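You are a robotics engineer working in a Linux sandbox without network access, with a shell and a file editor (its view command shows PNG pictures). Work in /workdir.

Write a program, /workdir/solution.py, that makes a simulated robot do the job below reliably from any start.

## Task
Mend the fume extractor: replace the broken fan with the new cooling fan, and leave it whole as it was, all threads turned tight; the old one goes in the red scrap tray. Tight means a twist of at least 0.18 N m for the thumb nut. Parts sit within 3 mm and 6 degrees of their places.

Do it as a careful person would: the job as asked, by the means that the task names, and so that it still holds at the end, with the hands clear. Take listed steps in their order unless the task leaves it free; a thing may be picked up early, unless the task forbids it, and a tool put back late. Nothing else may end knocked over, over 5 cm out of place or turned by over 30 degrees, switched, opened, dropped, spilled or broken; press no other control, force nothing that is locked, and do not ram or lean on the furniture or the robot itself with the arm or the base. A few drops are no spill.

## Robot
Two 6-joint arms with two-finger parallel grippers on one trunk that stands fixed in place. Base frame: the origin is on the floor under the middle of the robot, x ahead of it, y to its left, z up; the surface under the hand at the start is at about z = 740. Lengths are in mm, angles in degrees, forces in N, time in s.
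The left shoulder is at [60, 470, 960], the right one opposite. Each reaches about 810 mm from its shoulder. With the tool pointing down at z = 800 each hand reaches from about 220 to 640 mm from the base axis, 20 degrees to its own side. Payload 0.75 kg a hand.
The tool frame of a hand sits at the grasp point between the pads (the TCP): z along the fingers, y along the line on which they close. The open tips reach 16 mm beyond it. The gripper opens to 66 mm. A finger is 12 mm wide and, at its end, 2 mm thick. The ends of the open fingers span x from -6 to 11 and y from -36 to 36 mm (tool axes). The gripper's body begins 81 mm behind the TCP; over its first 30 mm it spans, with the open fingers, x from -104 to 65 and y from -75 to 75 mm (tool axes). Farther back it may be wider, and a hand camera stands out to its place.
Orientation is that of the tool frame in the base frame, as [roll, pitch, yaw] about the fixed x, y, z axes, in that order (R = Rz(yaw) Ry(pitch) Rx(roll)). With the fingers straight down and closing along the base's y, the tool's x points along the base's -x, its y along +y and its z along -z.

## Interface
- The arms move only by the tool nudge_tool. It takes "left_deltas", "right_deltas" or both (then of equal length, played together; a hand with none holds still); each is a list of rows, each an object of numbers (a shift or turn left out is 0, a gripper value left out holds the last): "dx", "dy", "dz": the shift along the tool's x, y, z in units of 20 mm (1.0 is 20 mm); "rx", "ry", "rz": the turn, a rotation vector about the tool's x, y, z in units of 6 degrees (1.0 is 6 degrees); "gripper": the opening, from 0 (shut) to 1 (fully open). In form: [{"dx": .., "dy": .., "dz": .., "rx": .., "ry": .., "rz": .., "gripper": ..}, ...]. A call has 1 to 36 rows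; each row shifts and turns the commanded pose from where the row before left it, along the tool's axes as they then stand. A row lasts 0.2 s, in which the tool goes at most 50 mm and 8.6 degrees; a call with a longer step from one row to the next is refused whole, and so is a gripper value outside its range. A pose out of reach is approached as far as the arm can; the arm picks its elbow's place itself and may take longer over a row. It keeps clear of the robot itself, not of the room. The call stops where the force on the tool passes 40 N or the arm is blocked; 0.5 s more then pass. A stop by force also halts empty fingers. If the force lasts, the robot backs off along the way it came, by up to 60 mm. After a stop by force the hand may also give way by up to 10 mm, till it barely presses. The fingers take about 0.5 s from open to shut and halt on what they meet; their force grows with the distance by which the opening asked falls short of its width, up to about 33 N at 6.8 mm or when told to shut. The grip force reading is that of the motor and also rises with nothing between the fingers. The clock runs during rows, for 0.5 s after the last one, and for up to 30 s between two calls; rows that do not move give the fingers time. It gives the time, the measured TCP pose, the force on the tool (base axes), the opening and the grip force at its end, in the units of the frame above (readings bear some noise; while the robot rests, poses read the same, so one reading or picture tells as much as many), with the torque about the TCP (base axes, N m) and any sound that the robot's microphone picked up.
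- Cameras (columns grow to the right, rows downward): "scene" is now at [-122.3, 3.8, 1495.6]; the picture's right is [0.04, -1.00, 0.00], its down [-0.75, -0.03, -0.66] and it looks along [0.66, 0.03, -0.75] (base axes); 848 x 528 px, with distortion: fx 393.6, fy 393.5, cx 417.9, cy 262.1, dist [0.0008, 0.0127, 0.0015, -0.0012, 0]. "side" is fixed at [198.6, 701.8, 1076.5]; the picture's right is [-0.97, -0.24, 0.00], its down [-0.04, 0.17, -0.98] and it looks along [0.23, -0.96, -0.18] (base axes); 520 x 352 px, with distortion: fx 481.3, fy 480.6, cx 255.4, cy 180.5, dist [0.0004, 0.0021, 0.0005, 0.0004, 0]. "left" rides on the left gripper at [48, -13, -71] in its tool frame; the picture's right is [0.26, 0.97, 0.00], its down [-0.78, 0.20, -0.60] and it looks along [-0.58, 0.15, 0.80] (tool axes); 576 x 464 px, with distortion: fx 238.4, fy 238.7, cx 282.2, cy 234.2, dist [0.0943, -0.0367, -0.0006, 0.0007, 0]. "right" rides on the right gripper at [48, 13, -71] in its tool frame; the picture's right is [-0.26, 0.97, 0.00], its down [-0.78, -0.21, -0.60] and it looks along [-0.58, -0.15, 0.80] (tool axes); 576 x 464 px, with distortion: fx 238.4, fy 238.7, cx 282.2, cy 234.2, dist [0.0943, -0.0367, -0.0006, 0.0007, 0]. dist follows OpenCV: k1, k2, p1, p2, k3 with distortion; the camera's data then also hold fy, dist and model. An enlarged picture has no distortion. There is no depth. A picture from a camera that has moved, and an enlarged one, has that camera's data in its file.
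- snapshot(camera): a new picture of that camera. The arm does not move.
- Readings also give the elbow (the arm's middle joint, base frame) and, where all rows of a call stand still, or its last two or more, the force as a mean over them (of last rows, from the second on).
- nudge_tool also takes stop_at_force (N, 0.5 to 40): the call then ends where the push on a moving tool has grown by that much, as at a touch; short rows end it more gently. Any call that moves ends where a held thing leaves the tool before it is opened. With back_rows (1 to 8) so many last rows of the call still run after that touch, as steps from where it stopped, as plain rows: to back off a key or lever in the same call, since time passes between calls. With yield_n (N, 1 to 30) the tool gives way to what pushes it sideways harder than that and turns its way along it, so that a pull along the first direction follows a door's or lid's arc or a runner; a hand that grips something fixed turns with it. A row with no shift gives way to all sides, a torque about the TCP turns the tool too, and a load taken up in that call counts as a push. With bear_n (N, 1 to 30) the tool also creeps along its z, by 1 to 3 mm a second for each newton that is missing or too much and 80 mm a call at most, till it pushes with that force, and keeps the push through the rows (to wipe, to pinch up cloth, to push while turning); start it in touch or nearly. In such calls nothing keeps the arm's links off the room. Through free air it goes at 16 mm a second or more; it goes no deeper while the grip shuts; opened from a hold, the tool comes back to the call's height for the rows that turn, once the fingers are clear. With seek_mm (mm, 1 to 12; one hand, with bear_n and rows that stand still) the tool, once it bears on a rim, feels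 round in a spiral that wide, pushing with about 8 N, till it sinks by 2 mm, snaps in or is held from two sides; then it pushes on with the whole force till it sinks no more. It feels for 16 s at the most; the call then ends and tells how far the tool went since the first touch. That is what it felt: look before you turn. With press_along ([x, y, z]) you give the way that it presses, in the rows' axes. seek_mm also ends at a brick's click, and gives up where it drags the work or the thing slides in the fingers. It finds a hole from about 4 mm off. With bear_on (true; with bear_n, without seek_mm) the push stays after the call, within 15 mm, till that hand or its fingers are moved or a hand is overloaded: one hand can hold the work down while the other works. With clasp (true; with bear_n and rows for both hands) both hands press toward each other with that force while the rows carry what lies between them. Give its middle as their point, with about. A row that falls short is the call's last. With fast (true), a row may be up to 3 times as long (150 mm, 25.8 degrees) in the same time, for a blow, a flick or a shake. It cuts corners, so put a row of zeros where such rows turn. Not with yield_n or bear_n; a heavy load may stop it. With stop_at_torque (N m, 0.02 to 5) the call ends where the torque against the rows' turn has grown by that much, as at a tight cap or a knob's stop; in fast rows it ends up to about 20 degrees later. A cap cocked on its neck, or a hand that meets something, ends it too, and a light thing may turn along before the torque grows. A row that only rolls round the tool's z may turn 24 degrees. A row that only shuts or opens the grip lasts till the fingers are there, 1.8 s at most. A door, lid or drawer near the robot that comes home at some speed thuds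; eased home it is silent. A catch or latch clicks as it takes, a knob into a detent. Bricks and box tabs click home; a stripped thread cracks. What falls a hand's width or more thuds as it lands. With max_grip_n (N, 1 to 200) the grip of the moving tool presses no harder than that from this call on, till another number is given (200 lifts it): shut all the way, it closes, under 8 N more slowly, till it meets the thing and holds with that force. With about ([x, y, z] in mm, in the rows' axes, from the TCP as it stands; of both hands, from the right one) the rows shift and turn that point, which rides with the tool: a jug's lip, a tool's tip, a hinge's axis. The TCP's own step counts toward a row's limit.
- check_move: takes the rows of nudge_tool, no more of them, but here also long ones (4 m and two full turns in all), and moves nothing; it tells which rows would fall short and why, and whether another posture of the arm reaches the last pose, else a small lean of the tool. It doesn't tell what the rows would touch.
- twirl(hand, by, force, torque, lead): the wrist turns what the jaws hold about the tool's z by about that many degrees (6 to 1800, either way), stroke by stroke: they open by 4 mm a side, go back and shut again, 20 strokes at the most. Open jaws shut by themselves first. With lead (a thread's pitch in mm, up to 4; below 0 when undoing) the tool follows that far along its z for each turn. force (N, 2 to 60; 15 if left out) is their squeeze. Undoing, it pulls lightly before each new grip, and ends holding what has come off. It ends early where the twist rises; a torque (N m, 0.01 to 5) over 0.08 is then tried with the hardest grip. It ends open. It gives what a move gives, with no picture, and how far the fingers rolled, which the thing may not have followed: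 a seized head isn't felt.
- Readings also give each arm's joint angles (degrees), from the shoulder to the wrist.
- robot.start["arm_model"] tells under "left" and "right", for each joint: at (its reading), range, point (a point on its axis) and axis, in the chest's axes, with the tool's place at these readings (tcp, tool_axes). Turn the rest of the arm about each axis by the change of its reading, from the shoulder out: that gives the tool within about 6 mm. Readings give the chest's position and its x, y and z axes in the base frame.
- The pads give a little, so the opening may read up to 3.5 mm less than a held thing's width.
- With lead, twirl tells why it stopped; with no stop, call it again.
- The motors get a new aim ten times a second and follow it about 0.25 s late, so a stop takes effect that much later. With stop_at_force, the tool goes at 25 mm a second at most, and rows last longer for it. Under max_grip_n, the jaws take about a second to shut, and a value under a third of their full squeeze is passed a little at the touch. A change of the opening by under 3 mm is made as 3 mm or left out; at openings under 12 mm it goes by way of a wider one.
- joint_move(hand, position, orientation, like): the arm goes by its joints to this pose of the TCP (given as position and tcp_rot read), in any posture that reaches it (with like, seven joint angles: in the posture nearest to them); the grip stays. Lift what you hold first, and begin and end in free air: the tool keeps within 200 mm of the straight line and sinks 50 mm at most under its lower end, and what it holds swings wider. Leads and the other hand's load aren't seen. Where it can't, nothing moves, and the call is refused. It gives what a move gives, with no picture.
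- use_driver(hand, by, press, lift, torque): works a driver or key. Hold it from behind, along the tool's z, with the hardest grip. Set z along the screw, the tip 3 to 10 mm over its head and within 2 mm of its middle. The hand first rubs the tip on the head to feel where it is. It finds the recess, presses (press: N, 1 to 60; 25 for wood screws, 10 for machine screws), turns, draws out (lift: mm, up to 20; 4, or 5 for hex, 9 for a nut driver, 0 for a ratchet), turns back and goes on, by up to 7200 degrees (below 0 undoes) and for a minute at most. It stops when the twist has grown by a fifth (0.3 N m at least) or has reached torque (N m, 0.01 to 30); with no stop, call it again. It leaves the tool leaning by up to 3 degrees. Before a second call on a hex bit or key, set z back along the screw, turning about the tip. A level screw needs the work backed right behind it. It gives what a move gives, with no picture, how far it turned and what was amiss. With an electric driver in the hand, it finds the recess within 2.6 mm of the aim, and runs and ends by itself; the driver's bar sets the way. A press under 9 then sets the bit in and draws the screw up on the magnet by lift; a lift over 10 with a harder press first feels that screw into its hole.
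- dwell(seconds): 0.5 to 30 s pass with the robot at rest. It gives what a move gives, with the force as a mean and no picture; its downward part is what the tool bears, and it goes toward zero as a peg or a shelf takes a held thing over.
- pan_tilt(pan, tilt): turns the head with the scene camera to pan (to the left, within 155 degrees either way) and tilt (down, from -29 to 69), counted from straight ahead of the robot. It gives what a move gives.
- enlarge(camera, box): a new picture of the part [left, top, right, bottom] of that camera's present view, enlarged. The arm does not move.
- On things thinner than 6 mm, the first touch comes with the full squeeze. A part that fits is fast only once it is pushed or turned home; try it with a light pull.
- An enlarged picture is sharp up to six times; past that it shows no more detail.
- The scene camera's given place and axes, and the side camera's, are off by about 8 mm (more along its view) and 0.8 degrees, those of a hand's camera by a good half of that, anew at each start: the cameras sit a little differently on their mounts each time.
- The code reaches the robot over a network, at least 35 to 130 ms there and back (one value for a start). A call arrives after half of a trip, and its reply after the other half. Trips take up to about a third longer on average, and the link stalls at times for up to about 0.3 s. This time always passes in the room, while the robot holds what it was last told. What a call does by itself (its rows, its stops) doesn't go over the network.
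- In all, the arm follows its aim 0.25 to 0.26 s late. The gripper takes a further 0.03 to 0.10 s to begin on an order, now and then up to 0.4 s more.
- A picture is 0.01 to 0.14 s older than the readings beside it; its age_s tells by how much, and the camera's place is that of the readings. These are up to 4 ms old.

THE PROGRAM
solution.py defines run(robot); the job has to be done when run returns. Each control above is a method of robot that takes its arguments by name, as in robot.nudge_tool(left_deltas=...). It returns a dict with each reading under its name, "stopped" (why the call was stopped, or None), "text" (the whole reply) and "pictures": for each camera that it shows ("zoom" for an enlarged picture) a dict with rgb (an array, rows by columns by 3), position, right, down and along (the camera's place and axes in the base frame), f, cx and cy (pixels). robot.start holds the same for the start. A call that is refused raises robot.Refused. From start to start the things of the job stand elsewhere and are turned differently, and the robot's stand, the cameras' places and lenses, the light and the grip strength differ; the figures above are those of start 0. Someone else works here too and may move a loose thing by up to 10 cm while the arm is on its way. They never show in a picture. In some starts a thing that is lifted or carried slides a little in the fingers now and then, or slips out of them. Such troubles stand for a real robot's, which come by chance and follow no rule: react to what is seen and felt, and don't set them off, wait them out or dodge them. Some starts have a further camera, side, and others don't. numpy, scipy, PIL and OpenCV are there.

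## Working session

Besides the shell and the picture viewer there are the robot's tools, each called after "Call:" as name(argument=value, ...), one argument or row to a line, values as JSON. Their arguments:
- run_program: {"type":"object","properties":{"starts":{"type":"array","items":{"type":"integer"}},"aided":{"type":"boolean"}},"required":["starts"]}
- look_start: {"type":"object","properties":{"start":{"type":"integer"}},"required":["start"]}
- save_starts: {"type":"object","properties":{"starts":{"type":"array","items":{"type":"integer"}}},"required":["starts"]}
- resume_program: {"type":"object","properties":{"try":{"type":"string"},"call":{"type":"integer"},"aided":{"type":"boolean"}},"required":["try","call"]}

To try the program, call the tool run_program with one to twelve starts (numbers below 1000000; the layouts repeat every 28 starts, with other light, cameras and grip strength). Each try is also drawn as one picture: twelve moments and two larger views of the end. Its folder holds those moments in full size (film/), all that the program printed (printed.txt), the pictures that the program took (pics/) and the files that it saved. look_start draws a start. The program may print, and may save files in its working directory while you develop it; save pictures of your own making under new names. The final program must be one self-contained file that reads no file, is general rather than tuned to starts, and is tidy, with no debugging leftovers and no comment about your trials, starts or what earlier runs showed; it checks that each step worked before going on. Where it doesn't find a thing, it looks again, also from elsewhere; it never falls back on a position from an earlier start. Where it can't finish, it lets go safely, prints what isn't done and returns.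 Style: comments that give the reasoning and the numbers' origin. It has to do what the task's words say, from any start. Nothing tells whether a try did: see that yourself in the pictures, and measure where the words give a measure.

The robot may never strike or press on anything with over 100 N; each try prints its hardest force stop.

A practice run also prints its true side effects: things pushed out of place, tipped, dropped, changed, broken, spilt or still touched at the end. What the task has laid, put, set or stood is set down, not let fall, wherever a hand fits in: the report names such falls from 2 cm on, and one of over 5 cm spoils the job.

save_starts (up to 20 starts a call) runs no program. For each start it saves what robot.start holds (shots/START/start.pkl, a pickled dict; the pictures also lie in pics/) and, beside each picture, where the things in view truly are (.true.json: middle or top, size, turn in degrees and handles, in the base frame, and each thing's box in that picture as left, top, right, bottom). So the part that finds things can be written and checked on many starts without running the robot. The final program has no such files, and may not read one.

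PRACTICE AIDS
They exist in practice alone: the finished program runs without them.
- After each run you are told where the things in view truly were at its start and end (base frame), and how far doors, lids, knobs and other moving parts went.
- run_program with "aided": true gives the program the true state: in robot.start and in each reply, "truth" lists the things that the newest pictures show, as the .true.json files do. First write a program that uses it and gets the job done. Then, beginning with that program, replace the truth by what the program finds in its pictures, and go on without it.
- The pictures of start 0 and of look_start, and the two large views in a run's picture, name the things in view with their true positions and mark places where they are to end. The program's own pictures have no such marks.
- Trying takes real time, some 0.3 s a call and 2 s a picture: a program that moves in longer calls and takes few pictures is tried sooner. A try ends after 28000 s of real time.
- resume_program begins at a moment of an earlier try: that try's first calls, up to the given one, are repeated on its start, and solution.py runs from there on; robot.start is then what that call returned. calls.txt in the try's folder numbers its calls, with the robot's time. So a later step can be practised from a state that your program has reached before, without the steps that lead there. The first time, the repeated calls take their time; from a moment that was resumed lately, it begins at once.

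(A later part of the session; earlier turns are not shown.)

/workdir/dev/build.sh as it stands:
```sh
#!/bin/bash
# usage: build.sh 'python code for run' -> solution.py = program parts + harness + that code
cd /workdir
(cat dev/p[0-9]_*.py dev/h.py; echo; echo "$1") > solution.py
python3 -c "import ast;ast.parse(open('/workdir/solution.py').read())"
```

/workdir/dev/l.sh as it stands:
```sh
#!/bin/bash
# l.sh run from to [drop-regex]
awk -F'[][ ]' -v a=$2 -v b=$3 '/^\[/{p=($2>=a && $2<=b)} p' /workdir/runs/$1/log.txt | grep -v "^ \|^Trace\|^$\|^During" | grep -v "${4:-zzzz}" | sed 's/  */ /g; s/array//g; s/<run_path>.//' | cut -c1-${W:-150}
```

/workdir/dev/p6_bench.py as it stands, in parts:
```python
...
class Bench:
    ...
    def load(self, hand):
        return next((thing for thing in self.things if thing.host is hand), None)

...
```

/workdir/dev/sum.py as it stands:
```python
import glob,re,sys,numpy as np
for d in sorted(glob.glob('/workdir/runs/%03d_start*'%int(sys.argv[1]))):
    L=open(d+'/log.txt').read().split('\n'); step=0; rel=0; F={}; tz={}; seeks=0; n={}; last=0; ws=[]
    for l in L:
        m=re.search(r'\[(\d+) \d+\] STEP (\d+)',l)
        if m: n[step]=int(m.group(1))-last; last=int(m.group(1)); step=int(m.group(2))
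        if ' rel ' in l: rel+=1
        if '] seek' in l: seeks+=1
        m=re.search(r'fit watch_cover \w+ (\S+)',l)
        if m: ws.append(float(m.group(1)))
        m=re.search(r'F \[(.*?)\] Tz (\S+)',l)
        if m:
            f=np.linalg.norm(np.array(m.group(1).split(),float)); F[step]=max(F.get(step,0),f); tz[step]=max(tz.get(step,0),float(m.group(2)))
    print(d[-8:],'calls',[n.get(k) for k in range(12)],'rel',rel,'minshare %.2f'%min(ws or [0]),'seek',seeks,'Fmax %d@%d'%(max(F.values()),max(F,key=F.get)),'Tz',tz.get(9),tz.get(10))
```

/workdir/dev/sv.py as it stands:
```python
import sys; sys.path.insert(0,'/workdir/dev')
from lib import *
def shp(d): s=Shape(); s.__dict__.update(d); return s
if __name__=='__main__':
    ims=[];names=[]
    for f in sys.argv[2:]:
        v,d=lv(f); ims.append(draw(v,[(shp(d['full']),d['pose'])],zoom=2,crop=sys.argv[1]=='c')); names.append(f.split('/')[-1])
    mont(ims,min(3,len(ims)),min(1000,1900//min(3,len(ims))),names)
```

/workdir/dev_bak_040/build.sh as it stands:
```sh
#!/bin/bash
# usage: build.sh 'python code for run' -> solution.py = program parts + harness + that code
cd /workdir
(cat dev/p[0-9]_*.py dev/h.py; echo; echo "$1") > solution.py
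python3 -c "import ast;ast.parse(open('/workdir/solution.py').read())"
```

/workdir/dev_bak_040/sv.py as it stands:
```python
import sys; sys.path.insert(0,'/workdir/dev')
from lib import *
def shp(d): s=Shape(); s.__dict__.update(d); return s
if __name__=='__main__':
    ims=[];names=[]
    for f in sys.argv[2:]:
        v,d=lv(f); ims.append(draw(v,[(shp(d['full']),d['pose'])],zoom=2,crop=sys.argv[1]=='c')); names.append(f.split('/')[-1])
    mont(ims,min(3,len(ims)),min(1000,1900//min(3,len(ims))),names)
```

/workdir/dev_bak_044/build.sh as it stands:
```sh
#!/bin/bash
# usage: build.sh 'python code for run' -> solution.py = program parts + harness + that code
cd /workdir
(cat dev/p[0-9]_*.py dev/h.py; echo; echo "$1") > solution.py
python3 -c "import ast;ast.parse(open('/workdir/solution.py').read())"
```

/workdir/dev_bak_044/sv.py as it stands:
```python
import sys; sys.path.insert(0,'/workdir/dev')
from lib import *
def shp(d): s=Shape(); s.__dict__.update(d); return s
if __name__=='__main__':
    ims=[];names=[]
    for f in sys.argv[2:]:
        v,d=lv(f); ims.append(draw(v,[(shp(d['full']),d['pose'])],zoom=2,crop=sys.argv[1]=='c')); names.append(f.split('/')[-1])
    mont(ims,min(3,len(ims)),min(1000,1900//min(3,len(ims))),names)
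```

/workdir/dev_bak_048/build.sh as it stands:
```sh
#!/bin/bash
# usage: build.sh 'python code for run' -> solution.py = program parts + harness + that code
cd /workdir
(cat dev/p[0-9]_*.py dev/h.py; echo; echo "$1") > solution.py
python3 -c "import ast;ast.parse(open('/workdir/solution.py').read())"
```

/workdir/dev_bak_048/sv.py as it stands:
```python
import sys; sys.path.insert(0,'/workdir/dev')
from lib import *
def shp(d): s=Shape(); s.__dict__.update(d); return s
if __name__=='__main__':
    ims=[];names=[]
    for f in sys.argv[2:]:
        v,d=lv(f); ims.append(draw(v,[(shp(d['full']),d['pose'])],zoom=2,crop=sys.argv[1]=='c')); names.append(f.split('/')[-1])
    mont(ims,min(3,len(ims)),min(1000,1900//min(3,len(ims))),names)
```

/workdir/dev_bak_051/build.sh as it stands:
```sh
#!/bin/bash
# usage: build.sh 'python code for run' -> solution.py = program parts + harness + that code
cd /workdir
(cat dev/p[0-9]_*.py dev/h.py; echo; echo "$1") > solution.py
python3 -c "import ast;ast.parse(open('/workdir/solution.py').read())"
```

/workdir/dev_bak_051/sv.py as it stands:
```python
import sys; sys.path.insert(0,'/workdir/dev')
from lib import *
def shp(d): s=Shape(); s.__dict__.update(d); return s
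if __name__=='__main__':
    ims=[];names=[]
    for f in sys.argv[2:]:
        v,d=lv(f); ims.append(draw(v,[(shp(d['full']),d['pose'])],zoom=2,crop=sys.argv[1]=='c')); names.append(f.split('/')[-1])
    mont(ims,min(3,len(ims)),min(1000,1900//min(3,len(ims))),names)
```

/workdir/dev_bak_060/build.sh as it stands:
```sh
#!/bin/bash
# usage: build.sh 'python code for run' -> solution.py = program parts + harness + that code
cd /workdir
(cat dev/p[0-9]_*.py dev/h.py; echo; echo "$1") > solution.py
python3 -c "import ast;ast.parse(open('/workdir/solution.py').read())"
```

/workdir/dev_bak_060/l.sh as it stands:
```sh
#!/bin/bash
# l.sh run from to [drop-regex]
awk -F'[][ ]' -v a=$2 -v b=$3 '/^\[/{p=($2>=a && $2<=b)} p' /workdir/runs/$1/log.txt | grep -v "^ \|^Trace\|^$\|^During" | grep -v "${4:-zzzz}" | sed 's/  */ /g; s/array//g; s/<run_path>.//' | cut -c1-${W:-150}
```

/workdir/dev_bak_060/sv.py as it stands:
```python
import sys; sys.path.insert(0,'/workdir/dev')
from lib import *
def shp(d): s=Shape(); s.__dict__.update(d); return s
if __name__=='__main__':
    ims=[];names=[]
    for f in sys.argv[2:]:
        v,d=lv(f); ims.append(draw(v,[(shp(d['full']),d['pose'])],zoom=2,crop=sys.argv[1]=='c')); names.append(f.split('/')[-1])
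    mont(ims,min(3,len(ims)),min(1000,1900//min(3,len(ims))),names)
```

Call:
run_program(
  starts=[253,254,255,256,257,258,259,260,261,262,263,264],
  aided=true,
)

```text
start 253: the program ran to its end; ended at 841 s after 534 calls; force stops 0; side effects: none; picture: runs/064_start253/film.png
truly, at the start (base frame, mm): fume extractor base middle [461.0, -62.0, 797.0], turned -101.0 degrees; cooling fan middle [300.0, -72.0, 758.0], turned 40.0 degrees; fan shroud middle [461.0, -62.0, 800.0], turned -101.0 degrees; carbon filter middle [461.0, -62.0, 818.0], turned -101.0 degrees; intake grille middle [461.0, -62.0, 830.0], turned -101.0 degrees; thumb nut middle [473.0, 1.0, 842.0], turned -101.0 degrees; thumb nut middle [449.0, -126.0, 842.0], turned -101.0 degrees; red scrap tray top [503.0, -264.0, 752.0], turned -89.0 degrees; red scrap tray middle [503.0, -264.0, 763.0], turned -89.0 degrees; grey parts board middle [437.0, -21.0, 744.0], turned -89.0 degrees; fume extractor leaflet middle [713.0, -31.0, 873.0], turned -89.0 degrees
truly, at the end (base frame, mm): fume extractor base middle [472.0, -71.0, 797.0], turned -98.0 degrees; cooling fan middle [468.0, -96.0, 798.0], turned 82.0 degrees; fan shroud middle [472.0, -71.0, 800.0], turned -98.0 degrees; carbon filter middle [472.0, -71.0, 818.0], turned -98.0 degrees; intake grille middle [473.0, -71.0, 830.0], turned -98.0 degrees; thumb nut middle [481.0, -7.0, 842.0], turned -1.0 degrees; thumb nut middle [463.0, -135.0, 842.0], turned -166.0 degrees; broken fan middle [504.0, -264.0, 762.0], turned -148.0 degrees; red scrap tray top [503.0, -264.0, 752.0], turned -89.0 degrees; red scrap tray middle [503.0, -264.0, 763.0], turned -89.0 degrees; orange cloth middle [654.0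, 427.0, 766.0], its own corners [[540.0, 469.0, 741.0], [680.0, 443.0, 741.0], [796.0, 349.0, 741.0], [598.0, 468.0, 800.0]], 19% lying open
all done 534

start 254: the program ran to its end; ended at 874 s after 548 calls; force stops 0; side effects: none; picture: runs/064_start254/film.png
truly, at the start (base frame, mm): fume extractor base middle [468.0, 71.0, 797.0], turned -50.0 degrees; cooling fan middle [301.0, -93.0, 758.0], turned 117.0 degrees; fan shroud middle [468.0, 71.0, 800.0], turned -50.0 degrees; carbon filter middle [468.0, 71.0, 818.0], turned -50.0 degrees; intake grille middle [468.0, 71.0, 830.0], turned -50.0 degrees; thumb nut middle [427.0, 122.0, 842.0], turned -50.0 degrees; thumb nut middle [510.0, 21.0, 842.0], turned -50.0 degrees; red scrap tray top [414.0, -332.0, 752.0], turned 90.0 degrees; red scrap tray middle [414.0, -332.0, 763.0], turned 90.0 degrees; grey parts board middle [446.0, -57.0, 744.0], turned -90.0 degrees; fume extractor leaflet middle [715.0, -90.0, 873.0], turned -90.0 degrees
truly, at the end (base frame, mm): fume extractor base middle [465.0, 73.0, 797.0], turned -51.0 degrees; cooling fan middle [481.0, 53.0, 798.0], turned 129.0 degrees; fan shroud middle [466.0, 74.0, 800.0], turned -51.0 degrees; carbon filter middle [466.0, 74.0, 818.0], turned -51.0 degrees; intake grille middle [466.0, 74.0, 830.0], turned -51.0 degrees; thumb nut middle [424.0, 123.0, 842.0], turned 52.0 degrees; thumb nut middle [507.0, 23.0, 842.0], turned 89.0 degrees; broken fan middle [415.0, -331.0, 762.0], turned -165.0 degrees; red scrap tray top [414.0, -331.0, 752.0], turned 90.0 degrees; red scrap tray middle [414.0, -331.0, 763.0], turned 90.0 degrees; orange cloth middle [654.0, 377.0, 766.0], its own corners [[540.0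, 419.0, 741.0], [680.0, 393.0, 741.0], [796.0, 299.0, 741.0], [598.0, 418.0, 800.0]], 19% lying open; grey parts board middle [446.0, -57.0, 744.0], turned -90.0 degrees
all done 548

start 255: the program ran to its end; ended at 875 s after 543 calls; force stops 0; side effects: none; picture: runs/064_start255/film.png
truly, at the start (base frame, mm): fume extractor base middle [461.0, 110.0, 797.0], turned -74.0 degrees; cooling fan middle [512.0, -101.0, 758.0], turned -176.0 degrees; fan shroud middle [461.0, 110.0, 800.0], turned -74.0 degrees; carbon filter middle [461.0, 110.0, 818.0], turned -74.0 degrees; intake grille middle [461.0, 110.0, 830.0], turned -74.0 degrees; thumb nut middle [443.0, 173.0, 842.0], turned -74.0 degrees; thumb nut middle [480.0, 48.0, 842.0], turned -74.0 degrees; red scrap tray top [324.0, -257.0, 752.0], turned 78.0 degrees; red scrap tray middle [324.0, -257.0, 763.0], turned 78.0 degrees; grey parts board middle [429.0, -4.0, 744.0], turned -92.0 degrees; orange cloth middle [654.0, 427.0, 766.0], its own corners [[540.0, 469.0, 741.0], [680.0, 443.0, 741.0], [796.0, 349.0, 741.0], [598.0, 468.0, 800.0]], 19% lying open
truly, at the end (base frame, mm): fume extractor base middle [462.0, 112.0, 797.0], turned -73.0 degrees; cooling fan middle [469.0, 88.0, 798.0], turned -73.0 degrees; fan shroud middle [462.0, 113.0, 800.0], turned -73.0 degrees; carbon filter middle [462.0, 112.0, 818.0], turned -73.0 degrees; intake grille middle [462.0, 112.0, 830.0], turned -73.0 degrees; thumb nut middle [442.0, 174.0, 842.0], turned -102.0 degrees; thumb nut middle [481.0, 50.0, 842.0], turned 80.0 degrees; broken fan middle [326.0, -258.0, 762.0], turned -148.0 degrees; red scrap tray top [324.0, -257.0, 752.0], turned 78.0 degrees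; red scrap tray middle [324.0, -257.0, 763.0], turned 78.0 degrees; orange cloth middle [654.0, 427.0, 766.0], its own corners [[540.0, 469.0, 741.0], [680.0, 443.0, 741.0], [796.0, 349.0, 741.0], [598.0, 468.0, 800.0]], 19% lying open
all done 543

start 256: the program ran to its end; ended at 924 s after 609 calls; force stops 0; side effects: none; picture: runs/064_start256/film.png
truly, at the start (base frame, mm): fume extractor base middle [387.0, -53.0, 797.0], turned -92.0 degrees; cooling fan middle [288.0, -14.0, 758.0], turned 161.0 degrees; fan shroud middle [387.0, -53.0, 800.0], turned -92.0 degrees; carbon filter middle [387.0, -53.0, 818.0], turned -92.0 degrees; intake grille middle [387.0, -53.0, 830.0], turned -92.0 degrees; thumb nut middle [389.0, 12.0, 842.0], turned -92.0 degrees; thumb nut middle [385.0, -118.0, 842.0], turned -92.0 degrees; red scrap tray top [352.0, -285.0, 752.0], turned -13.0 degrees; red scrap tray middle [352.0, -285.0, 763.0], turned -13.0 degrees; grey parts board middle [391.0, -81.0, 744.0], turned -88.0 degrees; fume extractor leaflet middle [665.0, -40.0, 873.0], turned -90.0 degrees
truly, at the end (base frame, mm): fume extractor base middle [382.0, -49.0, 797.0], turned -90.0 degrees; cooling fan middle [382.0, -74.0, 798.0], turned -90.0 degrees; fan shroud middle [383.0, -49.0, 800.0], turned -90.0 degrees; carbon filter middle [383.0, -49.0, 818.0], turned -90.0 degrees; intake grille middle [383.0, -49.0, 830.0], turned -90.0 degrees; thumb nut middle [381.0, 16.0, 842.0], turned -157.0 degrees; thumb nut middle [382.0, -114.0, 842.0], turned 14.0 degrees; broken fan middle [352.0, -284.0, 762.0], turned -148.0 degrees; red scrap tray top [352.0, -285.0, 752.0], turned -13.0 degrees; red scrap tray middle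 [352.0, -285.0, 763.0], turned -13.0 degrees; orange cloth middle [604.0, 427.0, 766.0], its own corners [[490.0, 469.0, 741.0], [630.0, 443.0, 741.0], [746.0, 349.0, 741.0], [548.0, 468.0, 800.0]], 19% lying open; grey parts board middle [391.0, -80.0, 744.0], turned -88.0 degrees
(308) Try 1 failed, since the thumb nut is not where it was.
all done 609

start 257: the program ran to its end; ended at 984 s after 616 calls; force stops 0; side effects: none; picture: runs/064_start257/film.png
truly, at the start (base frame, mm): fume extractor base middle [474.0, -85.0, 797.0], turned -117.0 degrees; cooling fan middle [368.0, -236.0, 758.0], turned -82.0 degrees; fan shroud middle [474.0, -85.0, 800.0], turned -117.0 degrees; carbon filter middle [474.0, -85.0, 818.0], turned -117.0 degrees; intake grille middle [474.0, -85.0, 830.0], turned -117.0 degrees; thumb nut middle [504.0, -27.0, 842.0], turned -117.0 degrees; thumb nut middle [444.0, -142.0, 842.0], turned -117.0 degrees; red scrap tray top [503.0, -292.0, 752.0], turned -90.0 degrees; red scrap tray middle [503.0, -292.0, 763.0], turned -90.0 degrees; grey parts board middle [444.0, -47.0, 744.0], turned -90.0 degrees; fume extractor leaflet middle [715.0, -40.0, 873.0], turned -90.0 degrees
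truly, at the end (base frame, mm): fume extractor base middle [476.0, -89.0, 797.0], turned -117.0 degrees; cooling fan middle [464.0, -112.0, 798.0], turned -27.0 degrees; fan shroud middle [476.0, -88.0, 800.0], turned -117.0 degrees; carbon filter middle [476.0, -88.0, 818.0], turned -117.0 degrees; intake grille middle [476.0, -88.0, 830.0], turned -117.0 degrees; thumb nut middle [506.0, -31.0, 842.0], turned -6.0 degrees; thumb nut middle [446.0, -147.0, 842.0], turned 40.0 degrees; broken fan middle [502.0, -291.0, 762.0], turned -165.0 degrees; red scrap tray top [502.0, -292.0, 752.0], turned -90.0 degrees; red scrap tray middle [502.0, -292.0, 763.0], turned -90.0 degrees; orange cloth middle [654.0, 427.0, 766.0], its own corners [[540.0, 469.0, 741.0], [680.0, 443.0, 741.0], [796.0, 349.0, 741.0], [598.0, 468.0, 800.0]], 19% lying open
(400) Try 1 failed, since the right hand was stopped: stopped in row 13 (right hand): the held thing left the tool; the commanded pose is now the measured one.
The thumb nut has slipped out of the hand.
(449) Try 2 failed, since the right hand was stopped: stopped in row 5 (right hand): the held thing left the tool; the commanded pose is now the measured one.
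The thumb nut has slipped out of the hand.
all done 616

start 258: the program ran to its end; ended at 856 s after 541 calls; force stops 0; side effects: none; picture: runs/064_start258/film.png
truly, at the start (base frame, mm): fume extractor base middle [400.0, -75.0, 797.0], turned -74.0 degrees; cooling fan middle [331.0, -223.0, 758.0], turned -81.0 degrees; fan shroud middle [400.0, -75.0, 800.0], turned -74.0 degrees; carbon filter middle [400.0, -75.0, 818.0], turned -74.0 degrees; intake grille middle [400.0, -75.0, 830.0], turned -74.0 degrees; thumb nut middle [383.0, -12.0, 842.0], turned -74.0 degrees; thumb nut middle [418.0, -137.0, 842.0], turned -74.0 degrees; red scrap tray top [509.0, -297.0, 752.0], turned -90.0 degrees; grey parts board middle [449.0, -52.0, 744.0], turned -90.0 degrees; red scrap tray middle [509.0, -297.0, 763.0], turned -90.0 degrees; fume extractor leaflet middle [715.0, -40.0, 873.0], turned -90.0 degrees
truly, at the end (base frame, mm): fume extractor base middle [402.0, -79.0, 797.0], turned -75.0 degrees; cooling fan middle [409.0, -103.0, 798.0], turned 15.0 degrees; fan shroud middle [403.0, -78.0, 800.0], turned -75.0 degrees; carbon filter middle [402.0, -78.0, 818.0], turned -75.0 degrees; intake grille middle [402.0, -78.0, 830.0], turned -75.0 degrees; thumb nut middle [385.0, -16.0, 842.0], turned 88.0 degrees; thumb nut middle [419.0, -142.0, 842.0], turned -47.0 degrees; broken fan middle [500.0, -298.0, 762.0], turned -150.0 degrees; red scrap tray top [509.0, -297.0, 752.0], turned -90.0 degrees; red scrap tray middle [509.0, -297.0, 763.0], turned -90.0 degrees; orange cloth middle [654.0, 427.0, 766.0], its own corners [[540.0, 469.0, 741.0], [680.0, 443.0, 741.0], [796.0, 349.0, 741.0], [598.0, 468.0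, 800.0]], 19% lying open; grey parts board middle [448.0, -52.0, 744.0], turned -90.0 degrees
all done 541

start 259: the program ran to its end; ended at 947 s after 598 calls; force stops 0; side effects: none; picture: runs/064_start259/film.png
truly, at the start (base frame, mm): fume extractor base middle [460.0, 27.0, 797.0], turned -72.0 degrees; cooling fan middle [352.0, -190.0, 758.0], turned 49.0 degrees; fan shroud middle [460.0, 27.0, 800.0], turned -72.0 degrees; carbon filter middle [460.0, 27.0, 818.0], turned -72.0 degrees; intake grille middle [460.0, 27.0, 830.0], turned -72.0 degrees; thumb nut middle [440.0, 89.0, 842.0], turned -72.0 degrees; thumb nut middle [480.0, -35.0, 842.0], turned -72.0 degrees; red scrap tray top [506.0, -279.0, 752.0], turned -87.0 degrees; red scrap tray middle [506.0, -279.0, 763.0], turned -87.0 degrees; grey parts board middle [433.0, -37.0, 744.0], turned -87.0 degrees; fume extractor leaflet middle [715.0, -40.0, 873.0], turned -90.0 degrees
truly, at the end (base frame, mm): fume extractor base middle [463.0, 31.0, 797.0], turned -70.0 degrees; cooling fan middle [471.0, 7.0, 798.0], turned -160.0 degrees; fan shroud middle [464.0, 31.0, 800.0], turned -70.0 degrees; carbon filter middle [464.0, 31.0, 818.0], turned -70.0 degrees; intake grille middle [464.0, 31.0, 830.0], turned -70.0 degrees; thumb nut middle [440.0, 92.0, 842.0], turned 70.0 degrees; thumb nut middle [485.0, -30.0, 842.0], turned -48.0 degrees; broken fan middle [495.0, -280.0, 762.0], turned -162.0 degrees; red scrap tray top [506.0, -278.0, 752.0], turned -87.0 degrees; red scrap tray middle [506.0, -278.0, 763.0], turned -87.0 degrees; orange cloth middle [654.0, 427.0, 766.0], its own corners [[540.0, 469.0, 741.0], [680.0, 443.0, 741.0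], [796.0, 349.0, 741.0], [598.0, 468.0, 800.0]], 19% lying open
(83) Try 1 failed, since the right hand was stopped: stopped in row 4 (right hand): the held thing left the tool; the commanded pose is now the measured one.
The thumb nut has slipped out of the hand.
(182) Try 1 failed, since the scrap tray is not where it was.
(222) Try 1 failed, since the new fan is not where it was.
all done 598

start 260: the program ran to its end; ended at 882 s after 552 calls; force stops 0; side effects: none; picture: runs/064_start260/film.png
truly, at the start (base frame, mm): fume extractor base middle [460.0, 19.0, 797.0], turned -89.0 degrees; cooling fan middle [326.0, -62.0, 758.0], turned -162.0 degrees; fan shroud middle [459.0, 19.0, 800.0], turned -89.0 degrees; carbon filter middle [459.0, 19.0, 818.0], turned -89.0 degrees; intake grille middle [459.0, 19.0, 830.0], turned -89.0 degrees; thumb nut middle [458.0, 84.0, 842.0], turned -89.0 degrees; thumb nut middle [461.0, -46.0, 842.0], turned -89.0 degrees; red scrap tray top [455.0, -335.0, 752.0], turned -90.0 degrees; grey parts board middle [395.0, -90.0, 744.0], turned -90.0 degrees; red scrap tray middle [455.0, -335.0, 763.0], turned -90.0 degrees
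truly, at the end (base frame, mm): fume extractor base middle [462.0, 18.0, 797.0], turned -88.0 degrees; cooling fan middle [463.0, -7.0, 798.0], turned -88.0 degrees; fan shroud middle [461.0, 18.0, 800.0], turned -88.0 degrees; carbon filter middle [462.0, 18.0, 818.0], turned -88.0 degrees; intake grille middle [462.0, 18.0, 830.0], turned -88.0 degrees; thumb nut middle [460.0, 83.0, 842.0], turned 55.0 degrees; thumb nut middle [464.0, -47.0, 842.0], turned 64.0 degrees; broken fan middle [457.0, -336.0, 762.0], turned 14.0 degrees; red scrap tray top [455.0, -335.0, 752.0], turned -90.0 degrees; red scrap tray middle [455.0, -335.0, 763.0], turned -90.0 degrees; orange cloth middle [604.0, 377.0, 766.0], its own corners [[490.0, 419.0, 741.0], [630.0, 393.0, 741.0], [746.0, 299.0, 741.0], [548.0, 418.0, 800.0]], 19% lying open; grey parts board middle [395.0, -90.0, 744.0], turned -90.0 degrees
(76) Try 1 failed, since the right hand was stopped: stopped in row 6 (right hand): the held thing left the tool; the commanded pose is now the measured one.
The thumb nut has slipped out of the hand.
all done 552

start 261: the program ran to its end; ended at 856 s after 571 calls; force stops 0; side effects: none; picture: runs/064_start261/film.png
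truly, at the start (base frame, mm): fume extractor base middle [343.0, -79.0, 797.0], turned -111.0 degrees; cooling fan middle [291.0, -242.0, 758.0], turned -174.0 degrees; fan shroud middle [343.0, -79.0, 800.0], turned -111.0 degrees; carbon filter middle [343.0, -79.0, 818.0], turned -111.0 degrees; intake grille middle [343.0, -79.0, 830.0], turned -111.0 degrees; thumb nut middle [366.0, -18.0, 842.0], turned -111.0 degrees; thumb nut middle [319.0, -140.0, 842.0], turned -111.0 degrees; red scrap tray top [455.0, -285.0, 752.0], turned -90.0 degrees; grey parts board middle [395.0, -40.0, 744.0], turned -90.0 degrees; fume extractor leaflet middle [665.0, -40.0, 873.0], turned -90.0 degrees; red scrap tray middle [455.0, -285.0, 763.0], turned -90.0 degrees
truly, at the end (base frame, mm): fume extractor base middle [337.0, -75.0, 797.0], turned -111.0 degrees; cooling fan middle [328.0, -99.0, 798.0], turned -111.0 degrees; fan shroud middle [337.0, -75.0, 800.0], turned -111.0 degrees; carbon filter middle [337.0, -75.0, 818.0], turned -111.0 degrees; intake grille middle [337.0, -75.0, 830.0], turned -111.0 degrees; thumb nut middle [360.0, -14.0, 842.0], turned 140.0 degrees; thumb nut middle [313.0, -136.0, 842.0], turned -54.0 degrees; broken fan middle [457.0, -285.0, 762.0], turned -150.0 degrees; red scrap tray top [455.0, -285.0, 752.0], turned -90.0 degrees; red scrap tray middle [455.0, -285.0, 763.0], turned -90.0 degrees; orange cloth middle [604.0, 427.0, 766.0], its own corners [[490.0, 469.0, 741.0], [630.0, 443.0, 741.0], [746.0, 349.0, 741.0], [548.0, 468.0, 800.0]], 19% lying open
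Looking from elsewhere, since the right hand's camera does not show its fingers well.
all done 571

start 262: the program ran to its end; ended at 903 s after 551 calls; force stops 0; side effects: none; picture: runs/064_start262/film.png
truly, at the start (base frame, mm): fume extractor base middle [481.0, -49.0, 797.0], turned -53.0 degrees; cooling fan middle [327.0, -224.0, 758.0], turned -72.0 degrees; fan shroud middle [481.0, -49.0, 800.0], turned -53.0 degrees; carbon filter middle [481.0, -49.0, 818.0], turned -53.0 degrees; intake grille middle [481.0, -49.0, 830.0], turned -53.0 degrees; thumb nut middle [442.0, 2.0, 842.0], turned -53.0 degrees; thumb nut middle [521.0, -101.0, 842.0], turned -53.0 degrees; red scrap tray top [328.0, -354.0, 752.0], turned -34.0 degrees; grey parts board middle [448.0, -91.0, 744.0], turned -90.0 degrees; red scrap tray middle [328.0, -354.0, 763.0], turned -34.0 degrees; fume extractor leaflet middle [715.0, -40.0, 873.0], turned -90.0 degrees
truly, at the end (base frame, mm): fume extractor base middle [485.0, -46.0, 797.0], turned -52.0 degrees; cooling fan middle [501.0, -66.0, 798.0], turned 38.0 degrees; fan shroud middle [486.0, -47.0, 800.0], turned -52.0 degrees; carbon filter middle [485.0, -47.0, 818.0], turned -52.0 degrees; intake grille middle [485.0, -47.0, 830.0], turned -52.0 degrees; thumb nut middle [445.0, 5.0, 842.0], turned 68.0 degrees; thumb nut middle [525.0, -97.0, 842.0], turned 6.0 degrees; broken fan middle [327.0, -355.0, 762.0], turned -155.0 degrees; red scrap tray top [328.0, -354.0, 752.0], turned -34.0 degrees; red scrap tray middle [328.0, -354.0, 763.0], turned -34.0 degrees; orange cloth middle [654.0, 427.0, 766.0], its own corners [[540.0, 469.0, 741.0], [680.0, 443.0, 741.0], [796.0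, 349.0, 741.0], [598.0, 468.0, 800.0]], 19% lying open; grey parts board middle [448.0, -91.0, 744.0], turned -90.0 degrees
all done 551

start 263: the program ran to its end; ended at 912 s after 544 calls; force stops 0; side effects: none; picture: runs/064_start263/film.png
truly, at the start (base frame, mm): fume extractor base middle [478.0, -74.0, 797.0], turned -121.0 degrees; cooling fan middle [335.0, 58.0, 758.0], turned -157.0 degrees; fan shroud middle [478.0, -74.0, 800.0], turned -121.0 degrees; carbon filter middle [478.0, -74.0, 818.0], turned -121.0 degrees; intake grille middle [478.0, -74.0, 830.0], turned -121.0 degrees; thumb nut middle [512.0, -19.0, 842.0], turned -121.0 degrees; thumb nut middle [444.0, -130.0, 842.0], turned -121.0 degrees; red scrap tray top [330.0, -256.0, 752.0], turned -106.0 degrees; grey parts board middle [427.0, -38.0, 744.0], turned -89.0 degrees; red scrap tray middle [330.0, -256.0, 763.0], turned -106.0 degrees; fume extractor leaflet middle [715.0, 34.0, 873.0], turned -89.0 degrees
truly, at the end (base frame, mm): fume extractor base middle [478.0, -74.0, 797.0], turned -119.0 degrees; cooling fan middle [491.0, -52.0, 798.0], turned -119.0 degrees; cooling fan middle [466.0, -96.0, 798.0], turned -120.0 degrees; fan shroud middle [479.0, -73.0, 800.0], turned -119.0 degrees; carbon filter middle [479.0, -74.0, 818.0], turned -119.0 degrees; intake grille middle [479.0, -73.0, 830.0], turned -119.0 degrees; thumb nut middle [510.0, -18.0, 842.0], turned 25.0 degrees; thumb nut middle [447.0, -131.0, 842.0], turned 29.0 degrees; broken fan middle [329.0, -255.0, 762.0], turned -166.0 degrees; red scrap tray top [330.0, -256.0, 752.0], turned -106.0 degrees; red scrap tray middle [330.0, -256.0, 763.0], turned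 -106.0 degrees; orange cloth middle [654.0, 427.0, 766.0], its own corners [[540.0, 469.0, 741.0], [680.0, 443.0, 741.0], [796.0, 349.0, 741.0], [598.0, 468.0, 800.0]], 19% lying open
all done 544

start 264: the program ran to its end; ended at 880 s after 558 calls; force stops 0; side effects: none; picture: runs/064_start264/film.png
truly, at the start (base frame, mm): fume extractor base middle [451.0, 63.0, 797.0], turned -97.0 degrees; cooling fan middle [489.0, -198.0, 758.0], turned 47.0 degrees; fan shroud middle [451.0, 63.0, 800.0], turned -97.0 degrees; carbon filter middle [451.0, 63.0, 818.0], turned -97.0 degrees; intake grille middle [451.0, 63.0, 830.0], turned -97.0 degrees; thumb nut middle [459.0, 127.0, 842.0], turned -97.0 degrees; thumb nut middle [443.0, -2.0, 842.0], turned -97.0 degrees; red scrap tray top [505.0, -300.0, 752.0], turned -89.0 degrees; grey parts board middle [440.0, -56.0, 744.0], turned -89.0 degrees; red scrap tray middle [505.0, -300.0, 763.0], turned -89.0 degrees; fume extractor leaflet middle [715.0, -40.0, 873.0], turned -90.0 degrees
truly, at the end (base frame, mm): fume extractor base middle [449.0, 61.0, 797.0], turned -98.0 degrees; cooling fan middle [446.0, 36.0, 798.0], turned 82.0 degrees; fan shroud middle [450.0, 61.0, 800.0], turned -98.0 degrees; carbon filter middle [450.0, 61.0, 818.0], turned -98.0 degrees; intake grille middle [450.0, 61.0, 830.0], turned -98.0 degrees; thumb nut middle [459.0, 125.0, 842.0], turned -9.0 degrees; thumb nut middle [440.0, -4.0, 842.0], turned -3.0 degrees; broken fan middle [497.0, -300.0, 762.0], turned -164.0 degrees; red scrap tray top [505.0, -300.0, 752.0], turned -89.0 degrees; red scrap tray middle [505.0, -300.0, 763.0], turned -89.0 degrees; orange cloth middle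 [654.0, 427.0, 766.0], its own corners [[540.0, 469.0, 741.0], [680.0, 443.0, 741.0], [796.0, 349.0, 741.0], [598.0, 468.0, 800.0]], 19% lying open; grey parts board middle [440.0, -56.0, 744.0], turned -89.0 degrees
all done 558
```

```bash
cd /workdir/dev; python3 sum.py 064; for r in 258 259 264; do echo $r; awk '/STEP 6/,/STEP 7/' ../runs/064_start$r/log.txt | grep "choose\|scrap tray\|T .*broken\|err" | sed 's/  */ /g; s/array//g' | cut -c1-150 | tail -12; done
```

```text
start253 calls [22, 14, 49, 50, 22, 4, 18, 35, 31, 126, 136, 21] rel 3 minshare 0.52 seek 0 Fmax 17@1 Tz 0.38 0.35
start254 calls [22, 13, 53, 54, 22, 4, 18, 34, 37, 128, 136, 21] rel 4 minshare 0.63 seek 0 Fmax 14@1 Tz 0.35 0.34
start255 calls [22, 13, 46, 55, 20, 4, 18, 38, 36, 132, 133, 20] rel 4 minshare 0.69 seek 1 Fmax 16@1 Tz 0.34 0.42
start256 calls [22, 13, 50, 43, 22, 4, 22, 36, 91, 144, 135, 21] rel 16 minshare 0.66 seek 0 Fmax 17@11 Tz 0.39 0.34
start257 calls [22, 20, 45, 47, 22, 4, 18, 38, 35, 134, 206, 19] rel 3 minshare 0.62 seek 0 Fmax 16@11 Tz 0.34 0.37
start258 calls [22, 13, 47, 44, 22, 4, 18, 38, 35, 137, 133, 22] rel 4 minshare 0.60 seek 0 Fmax 15@2 Tz 0.34 0.32
start259 calls [22, 14, 60, 46, 20, 4, 53, 39, 34, 135, 140, 25] rel 3 minshare 0.74 seek 1 Fmax 15@6 Tz 0.4 0.31
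start260 calls [22, 14, 51, 48, 22, 4, 19, 36, 31, 137, 141, 21] rel 3 minshare 0.74 seek 1 Fmax 14@11 Tz 0.34 0.41
start261 calls [24, 17, 47, 47, 20, 4, 18, 32, 70, 129, 135, 22] rel 11 minshare 0.70 seek 0 Fmax 15@11 Tz 0.35 0.37
start262 calls [22, 18, 48, 51, 22, 4, 18, 31, 31, 143, 134, 23] rel 3 minshare 0.70 seek 0 Fmax 20@11 Tz 0.4 0.32
start263 calls [22, 13, 48, 49, 20, 4, 18, 38, 33, 137, 133, 23] rel 3 minshare 0.72 seek 0 Fmax 16@6 Tz 0.42 0.36
start264 calls [22, 14, 48, 51, 20, 4, 19, 31, 59, 136, 129, 19] rel 7 minshare 0.75 seek 0 Fmax 15@11 Tz 0.31 0.35
258
[155 334] err right [-1.3 -0.2 0.3 4.6 -0.1 3. ] [-12. -14. 1.3]
[155 334] T fan[354,3,798]/-74/0 broken[368,-46,798]/-74/0
[157 336] err right [-1.3 -0.2 0.2 4.5 -0.1 3.1] [-12.1 -13.9 1.1]
[161 341] T broken[368,-46,815]/-74/0
[161 341] set_down right scrap tray
[164 348] fit look scrap tray 0.81 29 [-2.3 4.9 -2.2 -0.9 1.8 0.8]
[164 348] err right [-1.2 -0.2 0. 4.6 -0.5 3.3] [-10.8 -14.8 1.2]
[164 348] T broken[502,-298,814]/-150/0
[166 352] release right broken fan scrap tray
[169 354] fit look scrap tray 0.74 176 [ 0.2 -0.1 0.3 0. -0.2 0.1]
[169 354] err right [-1.2 -0.2 0.1 4.5 -0.6 3.3] [-10.7 -14.7 1.1]
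[169 354] T broken[501,-298,762]/-150/0
259
[204 400] err right [-1.1 -0. -0. 2.2 -0.1 -2.9] [3.1 9.7 0.3]
[204 400] T shroud[471,112,760]/-56/0 broken[355,-315,758]/-146/0
[206 402] err right [-1.2 0.1 0.1 2.3 -0.4 -3. ] [2.1 9.9 0.4]
[210 407] T broken[357,-314,773]/-145/0
[210 407] set_down right scrap tray
[213 412] fit look scrap tray 0.96 24 [ 0.4 18. -3.4 0.1 -5. 0.5]
[213 412] err right [-1.3 0. 0. 2.2 -0.8 -3. ] [16.9 10.5 2.3]
[213 412] T broken[511,-280,817]/-163/0
[215 416] release right broken fan scrap tray
[218 419] fit look scrap tray 0.75 170 [ 0.1 -0.1 0.2 0.5 0. 0.3]
[218 419] err right [-1.3 -0. -0. 2.1 -1.1 -2.9] [14.9 10.2 1.8]
[218 419] T broken[495,-280,762]/-162/0
264
[162 345] err right [-0.1 -0. 0.1 -2.7 1.2 1.5] [ 4.7 -13.7 -0.1]
[162 345] T fan[355,36,798]/-95/0 broken[351,-15,798]/-95/0
[165 348] err right [-0.2 -0. 0.1 -2.6 1.2 1.5] [ 4.8 -13.3 -0.3]
[169 353] T broken[351,-15,815]/-95/0
[169 353] set_down right scrap tray
[172 360] fit look scrap tray 0.82 28 [-3.2 7.8 -3.6 -0.4 1.5 0.5]
[172 360] err right [ 0.2 0. -0.3 -2.5 0.7 2. ] [ 7.8 -15.6 -0.3]
[172 360] T broken[502,-298,818]/-164/0
[174 364] release right broken fan scrap tray
[177 367] fit look scrap tray 0.76 173 [ 0.5 -0.3 0.3 -0.4 -0.7 0.1]
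[177 367] err right [ 0.5 0.1 -0.4 -2.9 1.1 2.3] [ 9.8 -16.6 -0.4]
[177 367] T broken[497,-300,762]/-164/0 tray[506,-300,763]/-89/0
```

```bash
cd /workdir/runs/064_start259; ls pics | grep -c png; ls pics | grep "^21[0-9]\|^18[0-3]" | grep png; grep "^18[0-3] \|^21[2-9] " calls.txt; cd /workdir/dev; ./l.sh 064_start259 178 184 | head -14
```

```text
146
183_left.png
210_right.png
214_right.png
217_right.png
218_zoom.png
180 361.5 s nudge_tool
181 363.3 s nudge_tool
182 363.5 s snapshot
183 368.3 s nudge_tool
212 412.1 s nudge_tool
213 412.2 s snapshot
214 414.8 s nudge_tool
215 416.4 s nudge_tool
216 417.5 s nudge_tool
217 419.1 s nudge_tool
218 419.1 s snapshot
219 421.0 s dwell
[178 357] r 5 [360.2 -23.5 827.4] F [ 0.2 0.1 -4.2] Tz 0.03 gap 49.0 grip 27 
[179 357] fit find_load broken fan 0.88 144 [ 0.2 -0.8 -0. -0.2 -0.3 -0. ]
[179 357] load [ 2.4 -0.2 22.6] tilt 1
[179 357] T broken[360,-27,814]/-71/0
[179 357] set_down right scrap tray
[180 362] r 20 [ 511.7 -284.5 903.6] F [-3.6 -1. -1.9] Tz -0.01 gap 49.0 grip 27 
[181 363] r 6 [ 514.3 -282.1 831. ] F [1.8 0. 2.3] Tz -0.01 gap 49.0 grip 27 
[182 363] fit find_load broken fan 0.69 116 [-0.1 0.1 0.1 0.1 0. 0.1]
[182 363] load [ 2.4 -0.1 22.6] tilt 0
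[182 363] fit look scrap tray 0.95 21 [ 5.9 18.5 -4.4 6.9 -3.4 3.2]
[182 363] Traceback (most recent call last):
Trouble: the scrap tray is not where it was
[182 363] stand_back
[182 363] lift right
```

```bash
cd /workdir/runs/064_start259; ls pics | grep png | sed -n 55,75p | tr '\n' ' '; python3 - <<'E'
import cv2,glob
fs=sorted(glob.glob('pics/*.png'))
i=[k for k,f in enumerate(fs) if 'zoom' in f]
print([fs[k] for k in i][:12])
E
grep -c "snapshot\|enlarge" calls.txt; grep "snapshot\|enlarge" calls.txt | awk '{print NR, $1}' | grep " 213\| 218\| 182"
```

```text
191_left.png 196_zoom.png 200_right.png 202_right.png 204_right.png 206_right.png 210_right.png 214_right.png 217_right.png 218_zoom.png 234_zoom.png 237_right.png 240_right.png 244_right.png 247_right.png 252_right.png 257_right.png 260_zoom.png 263_right.png 266_right.png 271_right.png ['pics/010_zoom.png', 'pics/011_zoom.png', 'pics/013_zoom.png', 'pics/019_zoom.png', 'pics/024_zoom.png', 'pics/111_zoom.png', 'pics/112_zoom.png', 'pics/113_zoom.png', 'pics/117_zoom.png', 'pics/196_zoom.png', 'pics/218_zoom.png', 'pics/234_zoom.png']
142
58 182
65 213
66 218
```

```bash
cd /workdir/dev; grep CK ../runs/064_start258/log.txt | tr '\n' ' '; ./build.sh 'def run(robot):
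    global KEEP; KEEP=True
    run_steps(robot,"064_start258/ck6.pk",7)'
```

```text
[22 31] CK 1@22 [35 55] CK 2@35 [82 173] CK 3@82 [126 287] CK 4@126 [148 323] CK 5@148 [152 328] CK 6@152 [170 356] CK 7@170 [208 398] CK 8@208 [243 447] CK 9@243 [380 631] CK 10@380 [513 813] CK 11@513 [535 853] CK 12@535 [541 856] CK 13@541 
```

Call:
resume_program(
  try="064_start258",
  call=152,
  aided=true,
)

```text
start 258: the program ran to its end; ended at 355 s after 18 calls; force stops 0; side effects: none; picture: runs/065_start258/film.png
truly, at the start (base frame, mm): fume extractor base middle [400.0, -75.0, 797.0], turned -74.0 degrees; cooling fan middle [331.0, -223.0, 758.0], turned -81.0 degrees; fan shroud middle [400.0, -75.0, 800.0], turned -74.0 degrees; carbon filter middle [400.0, -75.0, 818.0], turned -74.0 degrees; intake grille middle [400.0, -75.0, 830.0], turned -74.0 degrees; thumb nut middle [383.0, -12.0, 842.0], turned -74.0 degrees; thumb nut middle [418.0, -137.0, 842.0], turned -74.0 degrees; red scrap tray top [509.0, -297.0, 752.0], turned -90.0 degrees; grey parts board middle [449.0, -52.0, 744.0], turned -90.0 degrees; red scrap tray middle [509.0, -297.0, 763.0], turned -90.0 degrees; fume extractor leaflet middle [715.0, -40.0, 873.0], turned -90.0 degrees
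truly, at the end (base frame, mm): fume extractor base middle [361.0, -21.0, 797.0], turned -74.0 degrees; cooling fan middle [354.0, 3.0, 798.0], turned -74.0 degrees; cooling fan middle [331.0, -223.0, 758.0], turned -81.0 degrees; fan shroud middle [514.0, -162.0, 760.0], turned -180.0 degrees; carbon filter middle [513.0, -162.0, 778.0], turned -180.0 degrees; intake grille middle [513.0, -162.0, 790.0], turned -180.0 degrees; thumb nut middle [347.0, 159.0, 755.0], turned 157.0 degrees; thumb nut middle [403.0, -242.0, 755.0], turned -26.0 degrees; broken fan middle [509.0, -297.0, 762.0], turned -150.0 degrees; red scrap tray top [509.0, -297.0, 752.0], turned -90.0 degrees; red scrap tray middle [509.0, -297.0, 763.0], turned -90.0 degrees; grey parts board middle [449.0, -52.0, 744.0], turned -90.0 degrees; fume extractor leaflet middle [715.0, -40.0, 873.0], turned -90.0 degrees; orange cloth middle [654.0, 427.0, 766.0], its own corners [[540.0, 469.0, 741.0], [680.0, 443.0, 741.0], [796.0, 349.0, 741.0], [598.0, 468.0, 800.0]], 19% lying open; power board leaflet middle [929.0, -260.0, 873.0], turned -90.0 degrees
all done 170
```

```bash
cd /workdir/dev; grep "fit .*tray" ../runs/065_start258/log.txt; fs=$(python3 - <<'E'
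import glob,pickle
for f in sorted(glob.glob('/workdir/runs/065_start258/v*.pkl')):
    d=pickle.load(open(f,'rb'))
    if d['reach']>=28 and d['full']['tops'][:,0].max()<60: print(f)
E
); echo $fs; python3 sv.py f $fs
```

```text
[164 347]    fit look scrap tray 0.80 35 [-1.2 -5.  -0.8  0.   0.1  0.6]
[169 354]    fit look scrap tray 0.80 181 [-0.   0.8 -0.1  1.2  0.2  0.1]
/workdir/runs/065_start258/v0164_6.pkl /workdir/runs/065_start258/v0169_7.pkl
```

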